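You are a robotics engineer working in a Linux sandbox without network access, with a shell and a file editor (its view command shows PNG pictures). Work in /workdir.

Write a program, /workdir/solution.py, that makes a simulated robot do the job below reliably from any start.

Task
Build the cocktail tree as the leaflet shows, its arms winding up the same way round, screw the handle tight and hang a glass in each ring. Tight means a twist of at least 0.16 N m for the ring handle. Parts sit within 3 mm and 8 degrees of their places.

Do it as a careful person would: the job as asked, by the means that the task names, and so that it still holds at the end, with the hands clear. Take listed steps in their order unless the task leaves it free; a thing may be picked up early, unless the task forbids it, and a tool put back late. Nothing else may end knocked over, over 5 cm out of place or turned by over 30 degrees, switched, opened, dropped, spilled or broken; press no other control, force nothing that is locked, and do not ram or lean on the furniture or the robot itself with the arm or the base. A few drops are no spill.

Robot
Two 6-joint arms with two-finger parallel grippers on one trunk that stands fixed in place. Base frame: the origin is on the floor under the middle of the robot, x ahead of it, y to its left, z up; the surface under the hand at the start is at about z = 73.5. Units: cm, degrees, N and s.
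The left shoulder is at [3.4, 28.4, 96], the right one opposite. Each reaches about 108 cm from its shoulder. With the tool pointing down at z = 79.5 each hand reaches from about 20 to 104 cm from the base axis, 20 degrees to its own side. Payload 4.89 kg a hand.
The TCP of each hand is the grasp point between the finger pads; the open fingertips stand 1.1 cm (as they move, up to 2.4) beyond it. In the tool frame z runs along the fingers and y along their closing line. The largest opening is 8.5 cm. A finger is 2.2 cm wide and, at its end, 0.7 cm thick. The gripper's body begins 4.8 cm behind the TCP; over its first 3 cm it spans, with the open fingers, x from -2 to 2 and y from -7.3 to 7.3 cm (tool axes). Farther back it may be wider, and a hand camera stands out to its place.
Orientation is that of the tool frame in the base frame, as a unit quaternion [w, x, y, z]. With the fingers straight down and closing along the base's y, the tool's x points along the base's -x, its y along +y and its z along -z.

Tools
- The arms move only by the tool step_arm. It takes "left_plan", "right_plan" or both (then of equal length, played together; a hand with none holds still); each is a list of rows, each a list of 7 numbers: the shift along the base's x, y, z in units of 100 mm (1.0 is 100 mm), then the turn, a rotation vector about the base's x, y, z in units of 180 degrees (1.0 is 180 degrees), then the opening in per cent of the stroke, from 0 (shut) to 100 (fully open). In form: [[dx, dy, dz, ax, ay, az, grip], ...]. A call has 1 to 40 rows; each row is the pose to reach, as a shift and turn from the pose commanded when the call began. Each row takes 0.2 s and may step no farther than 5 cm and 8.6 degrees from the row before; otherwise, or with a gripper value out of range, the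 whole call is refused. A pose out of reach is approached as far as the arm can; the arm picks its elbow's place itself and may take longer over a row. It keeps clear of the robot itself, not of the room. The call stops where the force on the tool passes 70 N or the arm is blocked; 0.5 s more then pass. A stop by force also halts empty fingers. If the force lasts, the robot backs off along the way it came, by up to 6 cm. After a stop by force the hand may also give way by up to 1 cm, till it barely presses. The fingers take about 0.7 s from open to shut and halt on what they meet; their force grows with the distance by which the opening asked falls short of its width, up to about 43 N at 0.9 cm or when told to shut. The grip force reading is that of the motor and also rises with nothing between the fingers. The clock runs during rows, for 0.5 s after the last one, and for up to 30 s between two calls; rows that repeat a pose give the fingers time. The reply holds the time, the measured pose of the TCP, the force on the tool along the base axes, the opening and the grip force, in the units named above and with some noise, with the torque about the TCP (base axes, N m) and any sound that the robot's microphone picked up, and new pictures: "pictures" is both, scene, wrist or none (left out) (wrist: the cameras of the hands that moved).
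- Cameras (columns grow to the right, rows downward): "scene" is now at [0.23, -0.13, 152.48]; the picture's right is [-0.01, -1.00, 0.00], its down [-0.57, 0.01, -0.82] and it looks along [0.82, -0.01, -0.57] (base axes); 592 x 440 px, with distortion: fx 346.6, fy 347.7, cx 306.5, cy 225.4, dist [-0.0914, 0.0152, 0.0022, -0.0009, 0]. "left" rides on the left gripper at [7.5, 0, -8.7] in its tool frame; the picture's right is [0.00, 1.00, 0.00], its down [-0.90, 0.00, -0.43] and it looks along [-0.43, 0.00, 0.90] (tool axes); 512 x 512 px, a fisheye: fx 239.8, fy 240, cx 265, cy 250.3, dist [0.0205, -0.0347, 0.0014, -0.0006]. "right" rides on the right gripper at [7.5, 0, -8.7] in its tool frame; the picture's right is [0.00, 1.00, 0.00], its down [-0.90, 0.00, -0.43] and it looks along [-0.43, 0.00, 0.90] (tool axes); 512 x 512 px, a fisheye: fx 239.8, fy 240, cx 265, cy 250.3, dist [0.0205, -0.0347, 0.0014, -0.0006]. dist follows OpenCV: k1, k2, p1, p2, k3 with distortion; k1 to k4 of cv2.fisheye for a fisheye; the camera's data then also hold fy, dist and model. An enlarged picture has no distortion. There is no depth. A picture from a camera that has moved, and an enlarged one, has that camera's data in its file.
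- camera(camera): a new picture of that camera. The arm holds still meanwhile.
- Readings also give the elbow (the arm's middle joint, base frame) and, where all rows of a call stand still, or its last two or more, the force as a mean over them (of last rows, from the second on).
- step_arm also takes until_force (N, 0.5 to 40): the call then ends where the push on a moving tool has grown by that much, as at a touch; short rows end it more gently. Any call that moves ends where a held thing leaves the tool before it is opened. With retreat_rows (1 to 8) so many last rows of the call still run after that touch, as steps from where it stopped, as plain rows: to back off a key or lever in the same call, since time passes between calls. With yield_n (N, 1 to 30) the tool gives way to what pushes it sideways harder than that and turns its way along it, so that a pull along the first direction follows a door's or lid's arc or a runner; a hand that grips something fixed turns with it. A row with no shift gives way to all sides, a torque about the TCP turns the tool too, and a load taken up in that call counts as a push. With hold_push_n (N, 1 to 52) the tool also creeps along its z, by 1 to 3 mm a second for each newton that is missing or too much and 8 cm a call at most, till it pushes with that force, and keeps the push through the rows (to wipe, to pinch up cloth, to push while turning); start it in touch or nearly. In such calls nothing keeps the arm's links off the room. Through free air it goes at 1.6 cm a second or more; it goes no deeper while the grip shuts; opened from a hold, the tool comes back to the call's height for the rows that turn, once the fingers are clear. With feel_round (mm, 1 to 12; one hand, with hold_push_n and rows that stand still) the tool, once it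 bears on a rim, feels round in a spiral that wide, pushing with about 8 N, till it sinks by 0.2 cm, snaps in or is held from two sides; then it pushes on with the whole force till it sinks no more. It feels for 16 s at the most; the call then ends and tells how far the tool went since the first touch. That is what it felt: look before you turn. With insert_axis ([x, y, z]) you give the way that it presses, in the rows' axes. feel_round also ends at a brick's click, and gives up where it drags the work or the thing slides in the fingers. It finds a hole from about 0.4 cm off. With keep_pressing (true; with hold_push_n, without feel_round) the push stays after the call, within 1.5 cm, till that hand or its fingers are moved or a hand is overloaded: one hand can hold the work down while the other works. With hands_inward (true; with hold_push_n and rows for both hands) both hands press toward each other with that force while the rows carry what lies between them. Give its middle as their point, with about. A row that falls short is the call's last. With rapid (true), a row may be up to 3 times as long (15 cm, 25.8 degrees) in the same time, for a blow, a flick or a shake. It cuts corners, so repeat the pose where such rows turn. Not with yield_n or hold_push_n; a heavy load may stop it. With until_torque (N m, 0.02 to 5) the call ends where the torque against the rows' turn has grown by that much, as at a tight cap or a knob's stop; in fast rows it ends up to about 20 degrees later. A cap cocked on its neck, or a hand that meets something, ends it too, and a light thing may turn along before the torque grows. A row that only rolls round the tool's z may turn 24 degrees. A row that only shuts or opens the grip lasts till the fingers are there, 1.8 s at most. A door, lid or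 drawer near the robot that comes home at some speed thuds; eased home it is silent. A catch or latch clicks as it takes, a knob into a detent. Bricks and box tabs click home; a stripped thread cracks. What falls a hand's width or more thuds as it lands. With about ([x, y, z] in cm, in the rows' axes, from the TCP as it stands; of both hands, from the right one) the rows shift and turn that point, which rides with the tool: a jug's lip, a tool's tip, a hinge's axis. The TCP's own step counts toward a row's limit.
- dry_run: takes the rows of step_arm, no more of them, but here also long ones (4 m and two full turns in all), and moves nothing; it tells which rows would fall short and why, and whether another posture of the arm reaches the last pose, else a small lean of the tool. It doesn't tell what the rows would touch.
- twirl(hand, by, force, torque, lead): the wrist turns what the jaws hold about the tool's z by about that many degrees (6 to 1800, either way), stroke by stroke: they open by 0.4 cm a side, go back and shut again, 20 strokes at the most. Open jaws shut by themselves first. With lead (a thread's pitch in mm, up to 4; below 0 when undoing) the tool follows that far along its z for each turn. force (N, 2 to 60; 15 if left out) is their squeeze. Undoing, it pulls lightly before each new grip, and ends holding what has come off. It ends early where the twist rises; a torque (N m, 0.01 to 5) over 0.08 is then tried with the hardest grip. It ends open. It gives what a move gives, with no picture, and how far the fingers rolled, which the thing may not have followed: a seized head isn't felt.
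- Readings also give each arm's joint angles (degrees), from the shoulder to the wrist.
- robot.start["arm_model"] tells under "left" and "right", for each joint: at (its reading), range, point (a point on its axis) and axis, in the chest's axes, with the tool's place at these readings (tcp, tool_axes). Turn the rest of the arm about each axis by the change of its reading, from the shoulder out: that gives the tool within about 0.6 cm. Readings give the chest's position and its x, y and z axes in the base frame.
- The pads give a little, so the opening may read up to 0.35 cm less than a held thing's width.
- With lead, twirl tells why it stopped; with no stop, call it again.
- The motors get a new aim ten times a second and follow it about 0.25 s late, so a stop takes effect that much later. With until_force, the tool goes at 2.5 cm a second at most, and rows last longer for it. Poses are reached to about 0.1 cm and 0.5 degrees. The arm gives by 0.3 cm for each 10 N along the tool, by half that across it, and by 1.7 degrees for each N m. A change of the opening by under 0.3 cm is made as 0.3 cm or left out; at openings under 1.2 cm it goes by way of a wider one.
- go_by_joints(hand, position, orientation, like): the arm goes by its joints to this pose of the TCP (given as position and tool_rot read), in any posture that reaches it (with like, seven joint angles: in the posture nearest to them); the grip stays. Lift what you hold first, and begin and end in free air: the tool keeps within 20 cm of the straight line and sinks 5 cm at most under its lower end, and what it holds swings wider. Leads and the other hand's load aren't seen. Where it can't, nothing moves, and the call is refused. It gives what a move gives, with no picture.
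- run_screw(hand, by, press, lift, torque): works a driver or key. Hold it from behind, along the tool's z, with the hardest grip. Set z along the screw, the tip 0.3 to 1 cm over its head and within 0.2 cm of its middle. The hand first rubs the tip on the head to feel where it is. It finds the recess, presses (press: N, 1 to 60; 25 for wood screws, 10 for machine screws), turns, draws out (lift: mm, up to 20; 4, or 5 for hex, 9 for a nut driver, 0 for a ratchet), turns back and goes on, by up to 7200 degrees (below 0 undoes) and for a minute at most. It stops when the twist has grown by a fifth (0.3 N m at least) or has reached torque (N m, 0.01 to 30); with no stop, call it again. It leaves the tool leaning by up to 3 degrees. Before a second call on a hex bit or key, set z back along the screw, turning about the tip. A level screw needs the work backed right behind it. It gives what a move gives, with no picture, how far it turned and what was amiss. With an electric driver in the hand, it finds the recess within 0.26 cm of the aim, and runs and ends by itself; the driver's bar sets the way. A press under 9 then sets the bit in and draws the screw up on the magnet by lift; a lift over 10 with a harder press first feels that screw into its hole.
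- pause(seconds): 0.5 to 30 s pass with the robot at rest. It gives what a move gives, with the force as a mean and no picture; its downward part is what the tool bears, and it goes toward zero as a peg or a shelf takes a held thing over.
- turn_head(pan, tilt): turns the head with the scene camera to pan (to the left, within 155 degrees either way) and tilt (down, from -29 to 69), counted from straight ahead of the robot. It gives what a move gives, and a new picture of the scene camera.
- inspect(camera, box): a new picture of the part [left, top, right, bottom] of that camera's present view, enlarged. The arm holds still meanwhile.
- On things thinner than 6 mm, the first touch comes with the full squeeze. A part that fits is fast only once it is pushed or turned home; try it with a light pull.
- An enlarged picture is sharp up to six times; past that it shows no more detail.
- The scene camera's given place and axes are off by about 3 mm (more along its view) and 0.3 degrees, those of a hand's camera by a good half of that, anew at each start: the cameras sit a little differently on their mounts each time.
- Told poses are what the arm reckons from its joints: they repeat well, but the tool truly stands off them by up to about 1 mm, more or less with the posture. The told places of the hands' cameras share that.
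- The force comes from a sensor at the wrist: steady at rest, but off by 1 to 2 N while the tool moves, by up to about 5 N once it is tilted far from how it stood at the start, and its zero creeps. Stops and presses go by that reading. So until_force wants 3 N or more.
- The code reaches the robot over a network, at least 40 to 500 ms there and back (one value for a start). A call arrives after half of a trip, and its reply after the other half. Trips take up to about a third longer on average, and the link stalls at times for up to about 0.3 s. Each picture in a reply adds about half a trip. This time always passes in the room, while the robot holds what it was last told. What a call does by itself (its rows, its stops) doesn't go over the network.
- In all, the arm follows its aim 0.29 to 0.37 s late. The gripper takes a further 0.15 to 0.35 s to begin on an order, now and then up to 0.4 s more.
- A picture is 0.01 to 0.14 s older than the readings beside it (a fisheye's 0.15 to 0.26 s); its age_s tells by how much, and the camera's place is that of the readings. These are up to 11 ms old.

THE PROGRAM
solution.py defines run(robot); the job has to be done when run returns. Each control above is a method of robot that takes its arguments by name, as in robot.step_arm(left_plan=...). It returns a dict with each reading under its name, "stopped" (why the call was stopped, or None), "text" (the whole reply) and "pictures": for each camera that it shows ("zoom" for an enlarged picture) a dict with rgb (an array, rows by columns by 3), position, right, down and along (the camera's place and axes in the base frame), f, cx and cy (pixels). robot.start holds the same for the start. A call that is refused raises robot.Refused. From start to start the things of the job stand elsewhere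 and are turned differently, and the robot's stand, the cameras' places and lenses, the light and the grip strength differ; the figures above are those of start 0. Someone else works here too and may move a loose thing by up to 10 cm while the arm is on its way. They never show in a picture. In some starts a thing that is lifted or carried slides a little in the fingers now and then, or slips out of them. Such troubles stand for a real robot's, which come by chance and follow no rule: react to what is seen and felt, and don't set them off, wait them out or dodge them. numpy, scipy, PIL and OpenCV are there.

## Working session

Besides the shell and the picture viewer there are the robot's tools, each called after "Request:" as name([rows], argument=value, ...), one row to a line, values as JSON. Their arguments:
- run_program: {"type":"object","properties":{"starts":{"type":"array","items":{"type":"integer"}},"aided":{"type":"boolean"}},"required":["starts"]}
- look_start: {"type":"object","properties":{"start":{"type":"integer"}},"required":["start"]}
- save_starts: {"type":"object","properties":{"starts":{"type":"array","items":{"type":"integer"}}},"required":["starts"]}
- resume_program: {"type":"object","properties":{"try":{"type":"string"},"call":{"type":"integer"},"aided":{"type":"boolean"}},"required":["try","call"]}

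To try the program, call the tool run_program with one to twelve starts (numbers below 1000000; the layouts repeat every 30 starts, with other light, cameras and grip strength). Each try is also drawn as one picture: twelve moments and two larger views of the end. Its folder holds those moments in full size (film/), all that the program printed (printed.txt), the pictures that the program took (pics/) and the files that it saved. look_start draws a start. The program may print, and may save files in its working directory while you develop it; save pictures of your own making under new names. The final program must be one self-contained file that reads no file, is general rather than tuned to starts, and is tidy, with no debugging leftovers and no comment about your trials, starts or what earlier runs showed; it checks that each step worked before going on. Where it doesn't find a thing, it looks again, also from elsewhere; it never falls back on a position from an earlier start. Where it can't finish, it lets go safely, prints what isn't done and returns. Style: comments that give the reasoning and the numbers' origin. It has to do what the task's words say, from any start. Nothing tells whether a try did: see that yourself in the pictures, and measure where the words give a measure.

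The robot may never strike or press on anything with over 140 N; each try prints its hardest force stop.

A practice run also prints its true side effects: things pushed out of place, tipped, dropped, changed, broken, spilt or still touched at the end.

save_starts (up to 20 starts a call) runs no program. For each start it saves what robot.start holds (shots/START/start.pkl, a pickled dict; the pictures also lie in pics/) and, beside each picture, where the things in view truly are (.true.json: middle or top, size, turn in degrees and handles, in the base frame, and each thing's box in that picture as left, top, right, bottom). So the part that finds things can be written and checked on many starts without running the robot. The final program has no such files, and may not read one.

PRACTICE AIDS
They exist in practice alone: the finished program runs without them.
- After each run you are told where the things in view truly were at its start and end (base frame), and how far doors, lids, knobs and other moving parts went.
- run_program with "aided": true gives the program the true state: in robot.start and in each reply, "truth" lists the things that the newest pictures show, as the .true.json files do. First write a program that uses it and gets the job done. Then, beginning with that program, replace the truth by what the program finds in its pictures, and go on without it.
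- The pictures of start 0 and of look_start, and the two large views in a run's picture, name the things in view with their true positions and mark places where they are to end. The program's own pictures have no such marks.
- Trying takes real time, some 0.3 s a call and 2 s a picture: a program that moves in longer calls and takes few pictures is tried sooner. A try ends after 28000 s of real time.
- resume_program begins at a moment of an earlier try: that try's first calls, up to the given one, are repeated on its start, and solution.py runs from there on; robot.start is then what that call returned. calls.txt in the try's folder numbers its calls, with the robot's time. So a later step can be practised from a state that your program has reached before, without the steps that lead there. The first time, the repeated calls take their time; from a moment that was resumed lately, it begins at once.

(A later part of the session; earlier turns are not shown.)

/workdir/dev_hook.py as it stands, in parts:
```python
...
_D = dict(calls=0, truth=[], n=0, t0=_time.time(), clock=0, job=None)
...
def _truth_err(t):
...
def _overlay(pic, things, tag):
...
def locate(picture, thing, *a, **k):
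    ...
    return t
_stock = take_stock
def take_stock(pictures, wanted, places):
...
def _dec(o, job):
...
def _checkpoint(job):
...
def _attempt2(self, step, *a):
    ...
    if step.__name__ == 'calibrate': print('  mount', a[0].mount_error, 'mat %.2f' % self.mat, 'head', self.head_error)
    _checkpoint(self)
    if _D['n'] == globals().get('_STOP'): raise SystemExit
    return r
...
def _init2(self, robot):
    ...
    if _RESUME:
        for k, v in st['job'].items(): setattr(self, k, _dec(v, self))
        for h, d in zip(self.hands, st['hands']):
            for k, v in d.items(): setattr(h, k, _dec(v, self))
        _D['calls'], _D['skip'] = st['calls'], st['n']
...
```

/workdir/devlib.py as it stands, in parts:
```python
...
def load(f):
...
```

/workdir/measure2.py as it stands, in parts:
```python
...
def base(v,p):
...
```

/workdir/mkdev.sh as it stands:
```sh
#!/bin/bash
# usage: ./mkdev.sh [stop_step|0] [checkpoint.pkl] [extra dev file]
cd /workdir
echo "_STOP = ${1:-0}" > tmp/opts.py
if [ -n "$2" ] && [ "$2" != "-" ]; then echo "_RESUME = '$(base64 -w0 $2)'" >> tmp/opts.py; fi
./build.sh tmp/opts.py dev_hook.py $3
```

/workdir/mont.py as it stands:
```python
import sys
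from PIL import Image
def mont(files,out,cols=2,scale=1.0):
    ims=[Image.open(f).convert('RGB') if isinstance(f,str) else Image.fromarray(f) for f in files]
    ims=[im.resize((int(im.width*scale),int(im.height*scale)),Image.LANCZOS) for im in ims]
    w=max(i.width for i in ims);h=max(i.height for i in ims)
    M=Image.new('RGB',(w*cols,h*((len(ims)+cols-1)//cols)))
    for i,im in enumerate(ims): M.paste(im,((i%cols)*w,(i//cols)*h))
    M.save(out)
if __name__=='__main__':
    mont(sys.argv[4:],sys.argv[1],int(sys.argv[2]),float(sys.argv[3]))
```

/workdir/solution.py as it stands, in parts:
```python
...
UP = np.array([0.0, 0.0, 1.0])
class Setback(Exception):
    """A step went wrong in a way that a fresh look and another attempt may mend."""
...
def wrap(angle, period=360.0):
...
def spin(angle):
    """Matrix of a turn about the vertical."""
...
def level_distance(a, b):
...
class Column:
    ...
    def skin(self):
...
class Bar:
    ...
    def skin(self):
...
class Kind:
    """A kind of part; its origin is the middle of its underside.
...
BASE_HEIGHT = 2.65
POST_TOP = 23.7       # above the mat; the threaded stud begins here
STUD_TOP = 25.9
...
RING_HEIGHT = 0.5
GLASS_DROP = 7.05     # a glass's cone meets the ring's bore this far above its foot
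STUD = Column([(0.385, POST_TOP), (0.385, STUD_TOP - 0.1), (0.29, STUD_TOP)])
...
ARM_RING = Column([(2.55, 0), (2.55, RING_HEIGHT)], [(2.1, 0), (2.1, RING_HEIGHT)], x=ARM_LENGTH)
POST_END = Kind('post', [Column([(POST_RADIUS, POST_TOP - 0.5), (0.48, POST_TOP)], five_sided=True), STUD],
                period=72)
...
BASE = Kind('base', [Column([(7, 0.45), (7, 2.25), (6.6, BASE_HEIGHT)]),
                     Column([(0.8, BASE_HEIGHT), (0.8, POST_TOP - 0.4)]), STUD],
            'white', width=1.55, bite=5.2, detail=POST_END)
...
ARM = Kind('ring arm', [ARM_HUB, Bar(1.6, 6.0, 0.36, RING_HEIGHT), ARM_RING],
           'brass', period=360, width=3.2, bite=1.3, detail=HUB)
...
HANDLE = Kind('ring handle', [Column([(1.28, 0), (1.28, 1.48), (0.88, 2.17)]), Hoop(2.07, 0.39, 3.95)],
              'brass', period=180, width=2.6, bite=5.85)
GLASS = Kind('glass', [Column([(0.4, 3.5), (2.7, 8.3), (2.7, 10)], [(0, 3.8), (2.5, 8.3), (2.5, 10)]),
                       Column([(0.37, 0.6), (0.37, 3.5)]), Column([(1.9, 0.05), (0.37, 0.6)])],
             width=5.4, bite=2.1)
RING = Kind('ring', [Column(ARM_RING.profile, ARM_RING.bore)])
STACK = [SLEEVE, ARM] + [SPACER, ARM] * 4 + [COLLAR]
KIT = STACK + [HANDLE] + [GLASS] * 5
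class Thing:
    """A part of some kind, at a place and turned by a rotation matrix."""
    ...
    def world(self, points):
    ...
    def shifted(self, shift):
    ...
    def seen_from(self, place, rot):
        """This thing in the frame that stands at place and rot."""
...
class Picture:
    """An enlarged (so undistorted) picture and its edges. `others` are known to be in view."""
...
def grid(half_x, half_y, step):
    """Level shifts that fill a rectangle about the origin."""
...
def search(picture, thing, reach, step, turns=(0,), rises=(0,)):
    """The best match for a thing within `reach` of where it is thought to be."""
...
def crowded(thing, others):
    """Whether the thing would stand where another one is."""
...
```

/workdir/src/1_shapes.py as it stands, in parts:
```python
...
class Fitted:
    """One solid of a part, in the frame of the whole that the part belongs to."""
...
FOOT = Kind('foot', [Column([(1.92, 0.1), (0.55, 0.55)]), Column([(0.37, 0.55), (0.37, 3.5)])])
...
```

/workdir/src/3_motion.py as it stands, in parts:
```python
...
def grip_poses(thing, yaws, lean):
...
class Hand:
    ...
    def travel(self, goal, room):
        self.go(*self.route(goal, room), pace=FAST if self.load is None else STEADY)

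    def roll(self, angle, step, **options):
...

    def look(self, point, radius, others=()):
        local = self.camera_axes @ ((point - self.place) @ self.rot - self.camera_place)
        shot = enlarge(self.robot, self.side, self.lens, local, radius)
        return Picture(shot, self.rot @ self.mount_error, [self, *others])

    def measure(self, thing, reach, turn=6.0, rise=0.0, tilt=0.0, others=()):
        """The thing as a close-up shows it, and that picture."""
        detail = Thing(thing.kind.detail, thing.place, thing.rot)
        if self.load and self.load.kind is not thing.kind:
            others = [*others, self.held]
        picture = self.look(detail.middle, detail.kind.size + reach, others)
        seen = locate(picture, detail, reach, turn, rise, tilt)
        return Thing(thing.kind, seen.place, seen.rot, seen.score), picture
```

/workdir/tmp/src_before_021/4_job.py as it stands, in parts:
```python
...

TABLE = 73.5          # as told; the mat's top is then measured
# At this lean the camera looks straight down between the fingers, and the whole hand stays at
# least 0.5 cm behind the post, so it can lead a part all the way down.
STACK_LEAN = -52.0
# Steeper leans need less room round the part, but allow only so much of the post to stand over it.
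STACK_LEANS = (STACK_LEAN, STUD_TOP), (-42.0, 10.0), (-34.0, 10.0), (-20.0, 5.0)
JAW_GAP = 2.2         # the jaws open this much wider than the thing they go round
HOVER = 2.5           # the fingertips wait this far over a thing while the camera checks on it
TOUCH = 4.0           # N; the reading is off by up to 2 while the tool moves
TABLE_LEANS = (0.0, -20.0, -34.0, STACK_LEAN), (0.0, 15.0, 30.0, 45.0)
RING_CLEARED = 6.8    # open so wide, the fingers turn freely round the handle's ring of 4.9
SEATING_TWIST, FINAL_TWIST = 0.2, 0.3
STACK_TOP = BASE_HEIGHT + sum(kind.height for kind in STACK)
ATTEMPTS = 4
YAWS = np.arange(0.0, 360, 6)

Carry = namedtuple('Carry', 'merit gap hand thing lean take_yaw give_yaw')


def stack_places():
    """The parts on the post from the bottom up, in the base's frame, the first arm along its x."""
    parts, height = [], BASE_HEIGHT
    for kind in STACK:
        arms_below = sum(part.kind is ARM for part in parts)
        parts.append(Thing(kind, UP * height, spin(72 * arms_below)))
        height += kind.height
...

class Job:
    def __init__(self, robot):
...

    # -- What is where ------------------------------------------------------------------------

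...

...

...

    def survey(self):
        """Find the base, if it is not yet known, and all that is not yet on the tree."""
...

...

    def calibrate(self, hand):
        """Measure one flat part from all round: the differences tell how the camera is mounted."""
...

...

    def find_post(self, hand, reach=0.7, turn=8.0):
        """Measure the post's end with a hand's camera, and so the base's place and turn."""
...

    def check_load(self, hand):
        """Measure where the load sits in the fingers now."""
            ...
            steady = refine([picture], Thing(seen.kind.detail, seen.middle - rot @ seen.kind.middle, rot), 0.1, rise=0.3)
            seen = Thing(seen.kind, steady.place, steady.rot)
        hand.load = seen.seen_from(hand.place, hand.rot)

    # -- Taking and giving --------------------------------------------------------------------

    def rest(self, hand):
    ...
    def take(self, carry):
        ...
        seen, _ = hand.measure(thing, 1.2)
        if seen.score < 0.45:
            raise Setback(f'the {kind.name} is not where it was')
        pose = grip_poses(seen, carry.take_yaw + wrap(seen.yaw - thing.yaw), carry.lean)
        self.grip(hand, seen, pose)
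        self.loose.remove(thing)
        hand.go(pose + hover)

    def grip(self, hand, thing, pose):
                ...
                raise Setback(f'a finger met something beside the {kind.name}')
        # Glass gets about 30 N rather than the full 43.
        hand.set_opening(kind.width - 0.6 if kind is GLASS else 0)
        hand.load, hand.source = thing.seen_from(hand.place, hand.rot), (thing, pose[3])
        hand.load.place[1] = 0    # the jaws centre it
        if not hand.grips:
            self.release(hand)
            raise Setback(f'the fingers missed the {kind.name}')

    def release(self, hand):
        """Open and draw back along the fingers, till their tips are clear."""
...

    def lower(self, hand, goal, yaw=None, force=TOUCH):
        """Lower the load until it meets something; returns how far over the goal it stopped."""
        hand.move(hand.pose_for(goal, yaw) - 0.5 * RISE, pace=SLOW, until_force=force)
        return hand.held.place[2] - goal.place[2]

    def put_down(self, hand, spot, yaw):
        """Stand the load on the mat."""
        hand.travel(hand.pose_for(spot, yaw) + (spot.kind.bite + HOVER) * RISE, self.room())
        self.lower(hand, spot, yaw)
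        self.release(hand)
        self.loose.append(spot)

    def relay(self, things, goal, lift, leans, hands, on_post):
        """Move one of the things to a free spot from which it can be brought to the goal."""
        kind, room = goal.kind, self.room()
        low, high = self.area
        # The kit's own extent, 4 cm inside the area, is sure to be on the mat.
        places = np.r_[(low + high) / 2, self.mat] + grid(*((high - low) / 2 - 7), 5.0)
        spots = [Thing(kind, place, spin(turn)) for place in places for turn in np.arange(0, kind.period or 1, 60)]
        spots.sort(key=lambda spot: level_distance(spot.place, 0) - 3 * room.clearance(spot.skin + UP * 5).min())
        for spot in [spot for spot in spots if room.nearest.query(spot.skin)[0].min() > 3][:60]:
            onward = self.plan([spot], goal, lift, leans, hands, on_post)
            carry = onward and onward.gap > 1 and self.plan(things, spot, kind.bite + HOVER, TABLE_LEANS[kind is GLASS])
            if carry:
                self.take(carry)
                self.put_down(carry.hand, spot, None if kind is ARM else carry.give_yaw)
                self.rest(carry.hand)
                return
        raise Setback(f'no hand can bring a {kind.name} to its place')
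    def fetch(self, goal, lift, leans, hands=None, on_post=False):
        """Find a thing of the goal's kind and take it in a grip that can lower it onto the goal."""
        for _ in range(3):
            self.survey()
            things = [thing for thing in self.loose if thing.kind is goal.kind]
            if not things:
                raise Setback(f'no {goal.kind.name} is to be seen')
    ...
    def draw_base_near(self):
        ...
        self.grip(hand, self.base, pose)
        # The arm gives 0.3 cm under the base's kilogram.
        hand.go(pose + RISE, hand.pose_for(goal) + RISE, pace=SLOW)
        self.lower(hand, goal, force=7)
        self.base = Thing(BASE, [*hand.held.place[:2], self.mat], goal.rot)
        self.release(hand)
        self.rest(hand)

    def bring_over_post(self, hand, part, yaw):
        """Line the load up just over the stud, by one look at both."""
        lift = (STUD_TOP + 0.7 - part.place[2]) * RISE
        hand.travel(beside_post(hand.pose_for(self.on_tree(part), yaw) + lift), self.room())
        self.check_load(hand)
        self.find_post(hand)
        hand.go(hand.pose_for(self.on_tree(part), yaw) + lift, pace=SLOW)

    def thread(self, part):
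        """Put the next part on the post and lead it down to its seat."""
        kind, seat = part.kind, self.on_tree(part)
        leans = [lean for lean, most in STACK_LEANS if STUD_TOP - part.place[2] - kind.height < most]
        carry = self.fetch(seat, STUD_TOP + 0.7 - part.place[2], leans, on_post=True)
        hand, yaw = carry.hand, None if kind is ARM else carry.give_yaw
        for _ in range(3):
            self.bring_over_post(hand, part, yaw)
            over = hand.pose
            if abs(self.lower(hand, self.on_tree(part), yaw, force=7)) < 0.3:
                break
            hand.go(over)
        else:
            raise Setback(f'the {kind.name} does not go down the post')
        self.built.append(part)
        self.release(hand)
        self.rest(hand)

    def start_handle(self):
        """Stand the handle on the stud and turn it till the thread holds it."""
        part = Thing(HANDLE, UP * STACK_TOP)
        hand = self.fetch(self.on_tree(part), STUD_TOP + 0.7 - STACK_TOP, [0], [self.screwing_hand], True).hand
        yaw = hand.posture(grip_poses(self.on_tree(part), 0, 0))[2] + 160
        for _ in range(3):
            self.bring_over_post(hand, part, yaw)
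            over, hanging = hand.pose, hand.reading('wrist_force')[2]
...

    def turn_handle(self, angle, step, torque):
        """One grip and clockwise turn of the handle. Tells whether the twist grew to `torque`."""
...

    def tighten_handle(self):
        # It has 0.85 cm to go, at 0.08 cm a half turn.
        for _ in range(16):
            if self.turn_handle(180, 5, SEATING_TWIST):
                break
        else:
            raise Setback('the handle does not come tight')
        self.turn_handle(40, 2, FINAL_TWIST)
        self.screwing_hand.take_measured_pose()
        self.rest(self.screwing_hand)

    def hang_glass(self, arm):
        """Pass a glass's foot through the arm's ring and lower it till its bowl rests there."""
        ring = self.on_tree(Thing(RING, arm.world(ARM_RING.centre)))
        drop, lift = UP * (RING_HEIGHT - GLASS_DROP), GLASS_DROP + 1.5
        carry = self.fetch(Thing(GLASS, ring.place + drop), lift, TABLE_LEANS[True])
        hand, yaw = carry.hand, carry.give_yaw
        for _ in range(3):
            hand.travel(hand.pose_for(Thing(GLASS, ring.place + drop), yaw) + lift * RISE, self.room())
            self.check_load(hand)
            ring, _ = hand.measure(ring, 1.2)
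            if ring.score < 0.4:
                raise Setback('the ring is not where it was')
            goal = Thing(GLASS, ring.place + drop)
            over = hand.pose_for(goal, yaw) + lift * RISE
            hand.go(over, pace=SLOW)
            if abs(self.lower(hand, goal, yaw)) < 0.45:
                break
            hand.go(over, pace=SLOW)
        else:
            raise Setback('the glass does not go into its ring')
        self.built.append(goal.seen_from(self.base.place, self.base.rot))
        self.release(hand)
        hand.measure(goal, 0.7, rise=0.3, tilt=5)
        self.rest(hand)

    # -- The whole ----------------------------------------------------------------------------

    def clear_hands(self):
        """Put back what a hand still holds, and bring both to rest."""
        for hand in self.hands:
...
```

```bash
cd /workdir && python3 - <<'E'
def sub(f,a,b,n=1):
    s=open(f).read(); assert s.count(a)>=1,(f,a); open(f,'w').write(s.replace(a,b,n))
def between(f,a,b,new):
    s=open(f).read(); i=s.index(a); j=s.index(b,i) if b else len(s); open(f,'w').write(s[:i]+new+s[j:])
f='src/3_motion.py'
sub(f,'''        self.go(*self.route(goal, room), pace=FAST if self.load is None else STEADY)
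''','''        """Go round whatever is in the way, and halt long enough for a sharp picture."""
        self.go(*self.route(goal, room), goal, pace=FAST if self.load is None else STEADY)
''')
between(f,'    def look(self',None,'''    def look(self, point, radius, others=()):
        local = self.camera_axes @ ((point - self.place) @ self.rot - self.camera_place)
        shot = enlarge(self.robot, self.side, self.lens, local, radius)
        return Picture(shot, self.rot @ self.mount_error, others)

    def measure(self, thing, reach, turn=6.0, rise=0.0, tilt=0.0, others=()):
        """The thing as a close-up shows it, and that picture."""
        detail = Thing(thing.kind.detail, thing.place, thing.rot)
        picture = self.look(detail.middle, detail.kind.size + reach, [self, *others])
        seen = locate(picture, detail, reach, turn, rise, tilt)
        return Thing(thing.kind, seen.place, seen.rot, seen.score), picture
''')
f='src/4_job.py'
between(f,'TABLE = 73.5','Carry = ','''TABLE = 73.5          # as told; the mat's top is then measured
WORKSPACE = np.array([[54.0, -62.0], [104.0, 62.0]])    # the part of the table that the hands reach
STACK_TOP = BASE_HEIGHT + sum(kind.height for kind in STACK)

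# At this lean the camera looks straight down between the fingers, and the whole hand stays at
# least 0.5 cm behind the post, so it can lead a part all the way down.
STACK_LEAN = -52.0
# Steeper leans need less room round the part, but allow only so much of the post to stand over it.
STACK_LEANS = (STACK_LEAN, STUD_TOP), (-42.0, 10.0), (-34.0, 10.0), (-20.0, 5.0)
TABLE_LEANS = 0.0, -20.0, -34.0, STACK_LEAN
# With the camera underneath, it sees a glass's foot past the bowl.
GLASS_LEANS = 0.0, 15.0, 30.0, 45.0
YAWS = np.arange(0.0, 360, 6)

JAW_GAP = 2.2         # the jaws open this much wider than the thing they go round
RING_CLEARED = 6.8    # open so wide, the fingers turn freely round the handle's ring of 4.9
HOVER = 2.5           # the fingertips wait this far over a thing while the camera checks on it
TOUCH = 4.0           # N; the reading is off by up to 2 while the tool moves
# The tightest fits forgive 0.15 cm, about the cameras' error. After two misses, aim that far aside.
NUDGES = 0.15 * np.array([[0, 0, 0], [0, 0, 0], [1, 0, 0], [-1, 0, 0], [0, 1, 0], [0, -1, 0]])
# N m. The job asks for 0.16; at about 0.35 the base itself would turn on the mat.
SEATING_TWIST, FINAL_TWIST = 0.2, 0.3
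ATTEMPTS = 6          # at each step

''')
between(f,'class Job:','    # -- What is where','''def tiles(area, z, spacing):
    """The middles of equal tiles, at most `spacing` (x, y) large, that cover an area."""
    counts = np.ceil((area[1] - area[0]) / spacing).astype(int)
    x, y = (np.linspace(low, high, 2 * count + 1)[1::2] for low, high, count in zip(*area, counts))
    return np.stack(np.meshgrid(x, y, [z]), -1).reshape(-1, 3)


class Job:
    def __init__(self, robot):
        self.robot = robot
        self.hands = Hand(robot, 'left'), Hand(robot, 'right')
        self.screwing_hand = None
        self.mat, self.head_error, self.head_lens = TABLE + 0.5, np.zeros(3), None
        self.area = None                   # the part of the table that is known to be free of clutter
        self.base, self.built = None, []   # built parts are given in the base's frame
        self.loose, self.doubted = [], []  # doubted: seen from the head, but not from close by

''')
between(f,'    def survey(self):','    def calibrate(self','''    def hand_looks(self, area):
        """Pictures of an area from high over its left and its right half."""
        middle, pictures = np.r_[area.mean(0), self.mat], []
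        for hand in self.hands:
            # At this lean the fingers are out of the camera's view of the table.
            hand.travel(np.r_[middle + [-10, 22 * hand.outward, 38], 0, 15], self.room())
            pictures += [hand.look(tile, 19, self.tree + self.loose) for tile in tiles(area, self.mat + 3, 26)
                         if (tile - middle)[1] * hand.outward > -15]
            self.rest(hand)
        return pictures

    def survey(self):
        """Find the base, if it is not yet known, and all that is not yet on the tree."""
        def missing():
            return (Counter(KIT + [BASE]) - Counter(thing.kind for thing in self.tree + self.loose))

        def add(things):
            for thing in things:
                if missing()[thing.kind] and not crowded(thing, self.loose):
                    if thing.kind is BASE:
                        self.base = thing
                    else:
                        self.loose.append(thing)
            # Things stand free, so the room between them and 4 cm round them holds nothing else.
            points = [thing.skin[:, :2] + margin for thing in self.loose + self.tree for margin in (-4, 4)]
            points = np.vstack(points + [] if self.area is None else points + [self.area])
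            self.area = np.array([points.min(0), points.max(0)])

        # Nothing is moved by more than 10 cm, of which the area's margin already covers 4.
        area = WORKSPACE if self.area is None else np.clip(self.area + [[-6], [6]], *WORKSPACE)
        places = np.r_[area.mean(0), self.mat] + grid(*(area[1] - area[0]) / 2, 0.25)
        # A picture is 48 cm wide; they overlap by an arm's length, so each thing is whole in one.
        pictures = [self.head_look(tile, 24, self.tree) for tile in tiles(area, self.mat + 3, [50, 35])]
        last_seen, self.loose = self.loose, []
        found = [thing for thing in take_stock(pictures, missing(), places) if not crowded(thing, self.doubted)]
        if not found + last_seen:
            raise Setback('nothing of the kit is to be seen')
        # What the head no longer sees may just be hidden by the tree.
        add(found + last_seen)
        if missing():
            add(take_stock(self.hand_looks(area), missing(), places))
        if missing():
            print('not seen:', ', '.join(kind.name for kind in missing().elements()))

    def get_bearings(self):
        for hand in self.hands:
            hand.go(hand.pose + RISE * max(0, self.mat + 32 - hand.pose[2]), hand.rest, pace=FAST)
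        # From the head, the middle of the hands' reach on the table lies 42 degrees down.
        self.head_lens = self.robot.turn_head(pan=0, tilt=42)['pictures']['scene']
        self.survey()
        if not self.base:
            raise Setback('the base is not to be seen')

''')
between(f,'    def find_post(self','    def check_load','''    def find_tree(self, reach):
        """Fit the whole tree to a head picture, when it may have been shifted or turned."""
        parts = [part for part in self.built if part.kind in STACK]
        solids = BASE.solids + [Fitted(solid, part) for part in parts for solid in part.kind.solids]
        kind = Kind('tree', solids, period=360 * any(part.kind is ARM for part in parts))
        tree = Thing(kind, self.base.place, self.base.rot)
        picture = self.head_look(tree.middle, kind.size + reach, self.loose)
        tree = search(picture, tree, reach, 0.5, np.arange(-36, 37, 4) if kind.period else (0,))
        tree = refine([picture], tree, 0.4)
        if tree.score < 0.3:
            raise Setback('the tree is not to be seen')
        # Within the head camera's error, the last close look is the better measure.
        moved, turned = level_distance(tree.place, self.base.place) > 0.6, abs(wrap(tree.yaw - self.base.yaw)) > 2
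        self.base = Thing(BASE, (tree if moved else self.base).place, (tree if turned else self.base).rot)

    def find_post(self, hand, reach=0.7, turn=8.0):
        """Measure the post's end with a hand's camera, and so the base's place and turn."""
        end, top = POST_END, self.built[-1] if self.built else None
        if top and top.place[2] + top.kind.height > POST_TOP:
            # The top part covers the post's taper, and shows its place just as well.
            end = Kind('post', [STUD, Fitted(top.kind.solids[0], top)], period=72 * (top.kind is ARM))
        seen, _ = hand.measure(Thing(end, self.base.place, self.base.rot), reach, turn,
                               others=[hand.held] if hand.load else [])
        if seen.score < 0.35:
            raise Setback('the post is not where it was')
        self.base = Thing(BASE, seen.place, seen.rot)

''')
sub(f,'''            seen = Thing(seen.kind, steady.place, steady.rot)
''','''            seen = Thing(seen.kind, steady.place, steady.rot)
        if seen.kind is GLASS:
            # The foot is what has to pass the ring, and it hangs 10 cm from the fingers.
            seen.place = refine([picture], Thing(FOOT, seen.place, seen.rot), 0.1).place
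''')
sub(f,'''        if seen.score < 0.45:
            raise Setback(f'the {kind.name} is not where it was')
        pose = grip_poses(seen, carry.take_yaw + wrap(seen.yaw - thing.yaw), carry.lean)
''','''        if seen.score < 0.45:
            self.loose.remove(thing)
            self.doubted.append(thing)
            raise Setback(f'the {kind.name} is not where it was')
        pose = grip_poses(seen, carry.take_yaw + wrap(seen.yaw - thing.yaw), carry.lean)
''')
sub(f,'''        # Glass gets about 30 N rather than the full 43.
        hand.set_opening(kind.width - 0.6 if kind is GLASS else 0)
''','''        # Glass gets about 30 N rather than the full 43.
        hand.set_opening(kind.width - 0.9 if kind is GLASS else 0)
''')
between(f,'    def lower(self','    def put_down','''    def lower(self, hand, goal, yaw=None, force=TOUCH):
        """Lower the load until it rests on something; returns how far over the goal that is."""
        height = np.inf
        while True:
            hand.move(hand.pose_for(goal, yaw) - 0.5 * RISE, pace=SLOW, until_force=force)
            before, height = height, hand.held.place[2] - goal.place[2]
            # A brush on the way also stops the hand, but only once.
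            if height < 0.3 or before - height < 0.15 or not hand.grips:
                return height

    def seats(self, hand, goal, yaw, force, slack):
        """Whether the load goes down to within `slack` of the goal. If not, it is lifted again."""
        over, start = hand.pose, hand.held.place[2]
        height = self.lower(hand, goal, yaw, force)
        if not hand.grips:
            # What slips out once it is well in drops home by itself.
            if start - hand.held.place[2] > 2:
                return True
            raise Setback(f'the {goal.kind.name} is lost on the way down')
        if abs(height) > slack:
            hand.go(over)
        return abs(height) <= slack

''')
sub(f,'TABLE_LEANS[kind is GLASS])','GLASS_LEANS if kind is GLASS else TABLE_LEANS)')
between(f,'''        # The arm gives 0.3 cm under the base's kilogram.''','    def turn_handle','''        try:
            # The arm gives 0.3 cm under the base's kilogram.
            hand.go(pose + RISE, hand.pose_for(goal) + RISE, pace=SLOW)
            self.lower(hand, goal, force=7)
        finally:
            self.base = Thing(BASE, [*hand.held.place[:2], self.mat], goal.rot)
            self.release(hand)
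        self.rest(hand)

    def bring_over_post(self, hand, part, yaw, nudge):
        """Line the load up just over the stud, by one look at both. Returns its place on the tree."""
        lift = (STUD_TOP + 0.7 - part.place[2]) * RISE
        hand.travel(beside_post(hand.pose_for(self.on_tree(part), yaw) + lift), self.room())
        self.check_load(hand)
        self.find_post(hand)
        goal = self.on_tree(part).shifted(spin(hand.pose[3]) @ nudge)
        hand.go(hand.pose_for(goal, yaw) + lift, pace=SLOW)
        return goal

    def thread(self, part):
        """Put the next part on the post and lead it down to its seat."""
        kind = part.kind
        leans = [lean for lean, most in STACK_LEANS if STUD_TOP - part.place[2] - kind.height < most]
        carry = self.fetch(self.on_tree(part), STUD_TOP + 0.7 - part.place[2], leans, on_post=True)
        hand, yaw = carry.hand, None if kind is ARM else carry.give_yaw
        for nudge in NUDGES:
            if self.seats(hand, self.bring_over_post(hand, part, yaw, nudge), yaw, force=7, slack=0.3):
                break
        else:
            raise Setback(f'the {kind.name} does not go down the post')
        self.built.append(part)
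        self.release(hand)

    def start_handle(self):
        """Stand the handle on the stud and turn it till the thread holds it."""
        part = Thing(HANDLE, UP * STACK_TOP)
        hand = self.fetch(self.on_tree(part), STUD_TOP + 0.7 - STACK_TOP, [0], [self.screwing_hand], True).hand
        # Wound back so far, the wrist has room for three quarters of a turn.
        yaw = hand.posture(grip_poses(self.on_tree(part), 0, 0))[2] + 160
        for nudge in NUDGES:
            goal = self.bring_over_post(hand, part, yaw, nudge)
            over, hanging = hand.pose, hand.reading('wrist_force')[2]
            # The thread begins 0.85 cm over the seat; on the stud's tip the handle stays 1.45 over it.
            if self.seats(hand, goal.shifted(0.7 * UP), yaw, force=5, slack=0.4):
                # The arm gives 0.03 cm a newton: a push of 6 N for the first turn, then a light pull.
                hand.go(hand.pose - 0.2 * RISE)
                for _ in range(2):
                    hand.roll(-135, 5, about=(hand.held.place - hand.place).tolist())
                hand.go(hand.pose + 0.35 * RISE)
                if hand.reading('wrist_force')[2] < hanging - 2.5:
                    break
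                hand.go(hand.pose + RISE, over)
        else:
            raise Setback('the handle does not catch the thread')
        hand.go(hand.pose - 0.2 * RISE)
        self.built.append(Thing(HANDLE, UP * (hand.held.place[2] - self.mat), spin(hand.pose[3] - self.base.yaw)))
        hand.load = None
        hand.set_opening(RING_CLEARED)

''')
between(f,'    def tighten_handle',None,'''    def tighten_handle(self):
        # It has 0.85 cm to go, at 0.08 cm a half turn.
        for _ in range(16):
            if self.turn_handle(180, 5, SEATING_TWIST):
                break
        else:
            raise Setback('the handle does not come tight')
        self.turn_handle(26, 2, FINAL_TWIST)
        self.screwing_hand.take_measured_pose()
        self.clear_hands()
        # The twist may have turned the whole tree a little.
        self.find_tree(reach=2)

    def hang_glass(self, arm):
        """Pass a glass's foot through the arm's ring and lower it till its bowl rests there."""
        ring = self.on_tree(Thing(RING, arm.world(ARM_RING.centre)))
        drop, lift = UP * (RING_HEIGHT - GLASS_DROP), GLASS_DROP + 1.5
        carry = self.fetch(Thing(GLASS, ring.place + drop), lift, GLASS_LEANS)
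        hand, yaw = carry.hand, carry.give_yaw
        for nudge in NUDGES:
            hand.travel(hand.pose_for(Thing(GLASS, ring.place + drop), yaw) + lift * RISE, self.room())
            self.check_load(hand)
            ring, _ = hand.measure(ring, 1.2, rise=0.2)
            if ring.score < 0.4:
                raise Setback('the ring is not where it was')
            goal = Thing(GLASS, ring.place + drop + spin(yaw) @ nudge)
            hand.go(hand.pose_for(goal, yaw) + lift * RISE, pace=SLOW)
            if self.seats(hand, goal, yaw, TOUCH, slack=0.6):
                break
        else:
            raise Setback('the glass does not go into its ring')
        self.built.append(goal.seen_from(self.base.place, self.base.rot))
        self.release(hand)
        hand.measure(goal, 0.7, rise=0.3, tilt=5)

    # -- The whole ----------------------------------------------------------------------------

    def clear_hands(self):
        """Put back what a hand still holds, and bring both to rest."""
        for hand in self.hands:
            if hand.load:
                hand.set_opening(hand.opening)    # time for emptied fingers to shut
            if hand.load and not hand.grips:
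                print(f'the {hand.load.kind.name} has slipped out of the fingers')
                self.release(hand)
            if hand.load:
                self.put_down(hand, *hand.source)
            if np.abs(hand.pose - hand.rest).max() > 1:
                self.rest(hand)

    def attempt(self, step, *arguments):
        """Whether a step gets done. After a setback the hands are cleared and it is begun anew."""
        for count in range(ATTEMPTS):
            try:
                if count and self.base:
                    self.clear_hands()
                    self.find_tree(reach=10)
                    self.survey()
                step(*arguments)
                return True
            except (Setback, self.robot.Refused) as setback:
                print(f'setback: {setback}')
        return False

    def let_go(self):
        """Stand what is still held on whatever is under it, and draw back."""
        for hand in self.hands:
            if hand.load:
                hand.move(hand.pose - RISE * (hand.held.place[2] - TABLE), pace=SLOW, until_force=TOUCH)
                self.release(hand)
        self.clear_hands()

    def build(self):
        parts = stack_places()
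        steps = [('find the kit', self.get_bearings)]
        steps += [(f'check the {hand.side} camera', self.calibrate, hand) for hand in self.hands]
        steps += [('bring the base within reach', self.draw_base_near)]
        steps += [(f'put on a {part.kind.name}', self.thread, part) for part in parts]
        steps += [('start the handle', self.start_handle), ('tighten the handle', self.tighten_handle)]
        # From the lowest ring up, so that no glass stands over the ring being filled.
        steps += [('hang a glass', self.hang_glass, part) for part in parts if part.kind is ARM]
        steps += [('clear the hands', self.clear_hands)]
        while steps and self.attempt(*steps[0][1:]):
            steps.pop(0)
        if steps:
            if not self.attempt(self.clear_hands):
                self.attempt(self.let_go)
            print('not done:', '; '.join(step[0] for step in steps))
        else:
            print('the tree is built, its handle is tight and all five glasses hang')


def run(robot):
    Job(robot).build()
''')
sub(f,'''        for _ in range(3):
            self.survey()
            things =''','''        for _ in range(3):
            self.clear_hands()
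            self.survey()
            things =''')
sub(f,'''                self.rest(carry.hand)
''','')
sub(f,'''            self.release(hand)
        self.rest(hand)

    def bring_over''','''            self.release(hand)

    def bring_over''')
sub('dev_hook.py','''_stock = take_stock''','''_find_tree = Job.find_tree
def _find_tree2(self, reach):
    t0 = _time.time(); global refine; r0 = refine
    def r(pics, t, *a):
        s = r0(pics, t, *a); print('  c%d SEE tree %s yaw %.1f score %.2f was %s %.1f %.1fs' % (_D['calls'], s.place, s.yaw, s.score, self.base.place, self.base.yaw, _time.time() - t0)); _overlay(pics[0], [s], 'c%d tree' % _D['calls']); return s
    refine = r
    try: _find_tree(self, reach)
    finally: refine = r0
Job.find_tree = _find_tree2
_check = Job.check_load
def _check2(self, hand):
    a = hand.load; _check(self, hand); b = hand.load
    print('      LOAD %s shift %s turn %s held %s err %s' % (b.kind.name, b.place - a.place, np.degrees(Rotation.from_matrix(b.rot @ a.rot.T).as_rotvec()), hand.held.place, _truth_err(hand.held)))
Job.check_load = _check2
_stock = take_stock''')
sub('dev_hook.py',"        for k, v in st['job'].items(): setattr(self, k, _dec(v, self))\n","        for k, v in st['job'].items(): setattr(self, k, _dec(v, self))\n        self.area = np.array(self.area)\n")
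sub('dev_hook.py',"    _checkpoint(self)\n","    if r: _checkpoint(self)\n")
E
cat > tmp/x.py <<'E'
_b0=Job.hang_glass
def hang_glass(self,arm):
    if not _D.get('ft'): _D['ft']=1; self.find_tree(2)
    _b0(self,arm)
Job.hang_glass=hang_glass
E
./mkdev.sh 0 runs/020_start0/ck_334.pkl tmp/x.py && python3 -m pyflakes solution.py 2>&1 | head
```

```text
python3.13: No module named pyflakes
```

Request:
resume_program(try="020_start0", call=334, aided=true)

```text
start 0: the program ran to its end; ended at 1003 s after 91 calls; force stops 0; side effects: none; picture: runs/022_start0/film.png
truly, at the start (base frame, cm): long sleeve middle [90.3, -4.5, 78.1], turned -90.0 degrees; ring arm middle [90.8, 27.2, 75.4], turned 90.0 degrees; cordial glass middle [90.8, -18.0, 79.4], turned -90.0 degrees; short spacer middle [82.8, -4.0, 74.9], turned -90.0 degrees; ring arm middle [81.8, 27.2, 75.4], turned 90.0 degrees; cordial glass middle [90.8, -28.0, 79.4], turned -90.0 degrees; short spacer middle [75.8, -4.0, 74.9], turned -90.0 degrees; ring arm middle [72.8, 27.2, 75.4], turned 90.0 degrees; cordial glass middle [81.3, -18.5, 79.4], turned -90.0 degrees; short spacer middle [75.8, -10.5, 74.9], turned -90.0 degrees; ring arm middle [87.8, 42.2, 75.4], turned 90.0 degrees; cordial glass middle [81.3, -28.5, 79.4], turned -90.0 degrees; short spacer middle [82.8, -10.5, 74.9], turned -90.0 degrees; ring arm middle [78.8, 42.2, 75.4], turned 90.0 degrees; cordial glass middle [72.3, -23.0, 79.4], turned -90.0 degrees; top collar middle [90.3, -11.0, 74.8], turned -90.0 degrees
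truly, at the end (base frame, cm): long sleeve middle [83.4, 10.4, 80.8], turned -90.0 degrees; ring arm middle [81.3, 14.8, 97.5], turned 115.0 degrees; cordial glass middle [81.9, 2.1, 86.0], turned 0.0 degrees; short spacer middle [83.3, 10.4, 93.0], turned -89.0 degrees; ring arm middle [86.8, 13.7, 94.5], turned 43.0 degrees; cordial glass middle [75.0, 9.3, 83.1], turned -41.0 degrees; short spacer middle [83.3, 10.5, 87.0], turned -91.0 degrees; ring arm middle [78.7, 9.8, 85.6], turned -172.0 degrees; cordial glass middle [90.9, 6.3, 89.0], turned 40.0 degrees; short spacer middle [83.3, 10.4, 90.0], turned -85.0 degrees; ring arm middle [87.5, 8.2, 91.5], turned -29.0 degrees; cordial glass middle [89.5, 16.3, 92.0], turned -127.0 degrees; short spacer middle [83.3, 10.5, 96.0], turned -91.0 degrees; ring arm middle [82.5, 5.8, 88.5], turned -100.0 degrees; cordial glass middle [79.7, 18.2, 95.0], turned -60.0 degrees; top collar middle [83.3, 10.5, 98.9], turned 10.0 degrees
 0.17 -0.1  -0.01] w7.56/0 
  c406 SEE glass [89.61 16.47 86.97] yaw 0.0 tilt 0.3 score 0.71 moved [ 0.01  0.05 -0.02] 0.0 truth-err [0.15 0.15 0.02]
STEP 22 hang_glass ring arm  [call 406, clock 966, real 865]
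  c407 l [ 48.  56. 104.  -0.   0.] n19  e[-0.03 -0.01  0.03] F[ 1.2 -0.1  0.8] T[ 0.01  0.15 -0.01] w7.56/0 
  c410 STOCK 1.1s gla(72.5,-23.1|0.64)
  c411 l [ 72.5  -23.07  89.21 -54.    15.  ] n25  e[-0.01 -0.05  0.01] F[ 1.3 -0.5  0.7] T[ 0.13  0.16 -0.02] w7.56/0 
  c412 SEE glass [ 72.31 -22.91  74.49] yaw -0.0 tilt 0.0 score 0.67 moved [-0.22  0.22 -0.  ] -0.0 truth-err [0.04 0.09 0.14]
  c413 l [ 72.28 -22.85  87.21 -54.    15.  ] n1  e[ 0.   -0.05  0.1 ] F[ 0.9 -0.7  0.6] T[ 0.11  0.14 -0.01] w7.56/0 
  c414 l [ 72.28 -22.85  84.61 -54.    15.  ] n4 {'until_force': 4.0} e[ 0.03  0.03 -0.06] F[ 0.9 -0.8  0.8] T[0.14 0.13 0.02] w7.56/0 
  c415 l [ 72.28 -22.85  84.61 -54.    15.  ] n2  e[0.01 0.05 0.02] F[ 1.2 -1.1  0.6] T[0.19 0.16 0.02] w5.11/25 
  c416 l [ 72.28 -22.85  89.21 -54.    15.  ] n2  e[-0.01 -0.02 -0.06] F[ 0.9 -0.9  0. ] T[0.16 0.12 0.02] w5.11/25 
  c417 l [ 79.92  18.27 108.78 -24.    15.  ] n28  e[ 0.02 -0.02  0.03] F[ 1.1 -1.1  0.7] T[0.19 0.16 0.04] w5.11/25 
  c418 SEE glass [80.17 18.29 98.63] yaw 30.1 tilt 0.4 score 0.69 moved [ 0.09  0.04 -0.04] 0.0 truth-err [0.07 0.08 0.08]
      LOAD glass shift [-0.04  0.08  0.05] turn [-0.  0. -0.] held [80.17 18.3  98.63] err [0.06 0.09 0.08]
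  c419 SEE ring [79.76 18.24 96.63] yaw -172.3 tilt 0.0 score 0.71 moved [-0.25  0.01 -0.01] 0.0 truth-err 
  c420 l [ 79.59  18.23 108.81 -24.    15.  ] n1  e[ 0.05  0.02 -0.02] F[ 0.8 -0.5  0.5] T[0.11 0.14 0.03] w5.11/25 
  c421 l [ 79.59  18.23  99.76 -24.    15.  ] n12 {'until_force': 4.0} e[-0.02  0.01  0.44] F[ 0.4 -0.5  1.4] T[0.12 0.13 0.03] w5.11/25 stopped in row 12 (left hand): FORCE;  on the row's line, as far along as the tool got
  c422 l [ 79.57  18.24 100.2  -23.72  14.78] n2  e[0. 0. 0.] F[ 0.7 -0.7  1. ] T[0.14 0.12 0.03] w7.68/0 
  c423 l [ 78.14  18.86 106.6  -23.72  14.78] n3  e[-0.   -0.03  0.01] F[ 1.3 -0.8  1. ] T[0.16 0.19 0.02] w7.68/0 
  c424 SEE glass [79.7  18.28 90.06] yaw 0.0 tilt 0.3 score 0.71 moved [-0.06  0.05 -0.02] 0.0 truth-err [0.05 0.07 0.11]
STEP 23 clear_hands   [call 424, clock 1000, real 910]
  c425 l [ 48.  56. 104.  -0.   0.] n14  e[-0.02 -0.05 -0.03] F[ 1.  -0.6  0.8] T[ 0.09  0.11 -0.03] w7.68/0 
the tree is built, its handle is tight and all five glasses hang
END calls 425 clock 1003 real 913
```

```bash
cd /workdir && grep -E "STEP|SEE|LOAD|until_|setback|SOUND" runs/022_start0/printed.txt | sed -e 's/  */ /g' -e 's/stopped in row.*//' | cut -c1-170; python3 mont.py tmp/m.png 4 0.9 $(ls runs/022_start0/ov_*.jpg | head -12)
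```

```text
STEP 18 hang_glass ring arm [call 334, clock 0, real 661]
 c335 SEE tree [83.57 10.69 74.49] yaw -172.3 score 0.73 was [83.69 10.56 74.49] -162.3 8.1s
 c340 SEE glass [ 90.88 -27.97 74.49] yaw 0.0 tilt 0.0 score 0.87 moved [-0.39 0.2 0. ] -0.0 truth-err [0.11 0.03 0.14]
 c342 r [ 90.84 -27.92 84.61 -48. 15. ] n4 {'until_force': 4.0} e[ 0. -0. -0.01] F[ 0.5 -0.3 1.6] T[0.08 0.09 0.01] w7.68/0 
 c346 SEE glass [75.33 9.54 86.71] yaw 47.9 tilt 0.3 score 0.80 moved [0.06 0.04 0.1 ] 0.0 truth-err [0.04 0.08 0.16]
 LOAD glass shift [-0.08 0.03 -0.08] turn [ 0. 0. -0.] held [75.33 9.53 86.71] err [0.03 0.06 0.16]
 c347 SEE ring [75.03 9.37 84.82] yaw -172.3 tilt 0.0 score 0.63 moved [-0.23 -0.06 0.18] 0.0 truth-err 
 c349 r [74.92 9.34 87.81 -0. 14.82] n12 {'until_force': 4.0} e[ 0.03 -0.05 0.57] F[ 0.4 -0.5 -0.7] T[0.08 0.06 0.02] w5.28/26 
 c352 SEE glass [75.02 9.37 78.27] yaw -0.0 tilt 0.1 score 0.74 moved [-0.01 -0. -0. ] -0.0 truth-err [0.05 0.06 0.22]
STEP 19 hang_glass ring arm [call 352, clock 865, real 727]
 c358 SEE glass [ 90.88 -17.97 74.49] yaw 0.0 tilt 0.0 score 0.89 moved [-0.42 0.14 0. ] 0.0 truth-err [0.11 0.03 0.14]
 c360 r [ 90.84 -17.92 84.61 -48. 15. ] n4 {'until_force': 4.0} e[-0.03 -0.05 -0.01] F[ 0.5 -0.5 1.4] T[0.11 0.11 0.02] w7.56/0 
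 c364 SEE glass [82.26 2.25 89.67] yaw 89.5 tilt 0.6 score 0.73 moved [0.11 0.09 0.06] -0.0 truth-err [0.02 0.11 0.21]
 LOAD glass shift [-0.15 0. -0.02] turn [0. 0. 0.] held [82.26 2.26 89.67] err [0.05 0.11 0.22]
 c365 SEE ring [81.96 2.14 87.76] yaw -172.3 tilt 0.0 score 0.70 moved [-0.2 -0.07 0.12] 0.0 truth-err 
 c367 r [81.82 2.01 90.76 42. 15.08] n12 {'until_force': 4.0} e[ 0.04 -0.03 0.45] F[ 0.4 -1.4 0.6] T[0.18 0.04 0.04] w5.28/25 
 c370 SEE glass [82.02 2.07 81.13] yaw 0.0 tilt 0.5 score 0.72 moved [ 0.06 -0.06 -0.08] 0.0 truth-err [ 0.11 -0. 0.18]
STEP 20 hang_glass ring arm [call 370, clock 898, real 774]
 c376 SEE glass [ 81.36 -18.43 74.49] yaw 0.0 tilt 0.0 score 0.77 moved [-0.26 0.14 0. ] 0.0 truth-err [0.09 0.07 0.14]
 c378 r [ 81.04 -17.88 84.59 -60. 45. ] n4 {'until_force': 4.0} e[-0.01 0.09 -0.05] F[0.8 0.4 1.5] T[ 0.11 0.21 -0.05] w7.61/0 
 c382 SEE glass [91.31 6.78 92.65] yaw 132.0 tilt 0.7 score 0.77 moved [0.16 0.24 0.01] -0.0 truth-err [0.03 0.11 0.2 ]
 LOAD glass shift [-0.2 -0.07 0.19] turn [0. 0. 0.] held [91.3 6.78 92.65] err [0.06 0.1 0.2 ]
 c383 SEE ring [90.83 6.37 90.73] yaw -172.3 tilt 0.0 score 0.61 moved [-0.34 -0.16 0.09] -0.0 truth-err 
 c385 r [90.49 5.52 93.72 72. 45.15] n12 {'until_force': 4.0} e[0.08 0.05 0.5 ] F[ 2.4 0.4 -0.1] T[ 0.25 -0.03 0.02] w5.28/26 
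 c388 SEE glass [91.06 6.39 84.08] yaw 0.0 tilt 1.2 score 0.77 moved [ 0.22 0.02 -0.1 ] 0.0 truth-err [0.09 0.14 0.13]
STEP 21 hang_glass ring arm [call 388, clock 931, real 819]
 c394 SEE glass [ 81.28 -28.29 74.49] yaw -0.0 tilt 0.0 score 0.68 moved [-0.42 0.42 -0. ] -0.0 truth-err [0.01 0.21 0.14]
 c396 l [ 80.96 -27.74 84.59 -60. 45. ] n4 {'until_force': 4.0} e[-0. -0.02 -0.03] F[ 0.6 -2.6 1.3] T[0.38 0.1 0.13] w7.56/0 
 c400 SEE glass [89.92 16.52 95.55] yaw -36.0 tilt 0.7 score 0.63 moved [ 0.03 0.01 -0.08] -0.0 truth-err [0.1 0.17 0. ]
 LOAD glass shift [0.04 0.01 0.09] turn [ 0. -0. 0.] held [89.91 16.48 95.54] err [ 0.09 0.15 -0.01]
 c401 SEE ring [89.6 16.42 93.54] yaw -172.3 tilt 0.0 score 0.60 moved [-0.24 -0.01 -0.1 ] 0.0 truth-err 
 c403 l [ 89.65 17.08 96.67 -96. 45.18] n12 {'until_force': 4.0} e[-0. 0.03 0.51] F[ 0.2 -2.4 0.2] T[ 0.27 -0.05 -0.03] w5.28/25 
 c406 SEE glass [89.61 16.47 86.97] yaw 0.0 tilt 0.3 score 0.71 moved [ 0.01 0.05 -0.02] 0.0 truth-err [0.15 0.15 0.02]
STEP 22 hang_glass ring arm [call 406, clock 966, real 865]
 c412 SEE glass [ 72.31 -22.91 74.49] yaw -0.0 tilt 0.0 score 0.67 moved [-0.22 0.22 -0. ] -0.0 truth-err [0.04 0.09 0.14]
 c414 l [ 72.28 -22.85 84.61 -54. 15. ] n4 {'until_force': 4.0} e[ 0.03 0.03 -0.06] F[ 0.9 -0.8 0.8] T[0.14 0.13 0.02] w7.56/0 
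 c418 SEE glass [80.17 18.29 98.63] yaw 30.1 tilt 0.4 score 0.69 moved [ 0.09 0.04 -0.04] 0.0 truth-err [0.07 0.08 0.08]
 LOAD glass shift [-0.04 0.08 0.05] turn [-0. 0. -0.] held [80.17 18.3 98.63] err [0.06 0.09 0.08]
 c419 SEE ring [79.76 18.24 96.63] yaw -172.3 tilt 0.0 score 0.71 moved [-0.25 0.01 -0.01] 0.0 truth-err 
 c421 l [ 79.59 18.23 99.76 -24. 15. ] n12 {'until_force': 4.0} e[-0.02 0.01 0.44] F[ 0.4 -0.5 1.4] T[0.12 0.13 0.03] w5.11/25 
 c424 SEE glass [79.7 18.28 90.06] yaw 0.0 tilt 0.3 score 0.71 moved [-0.06 0.05 -0.02] 0.0 truth-err [0.05 0.07 0.11]
STEP 23 clear_hands [call 424, clock 1000, real 910]
```

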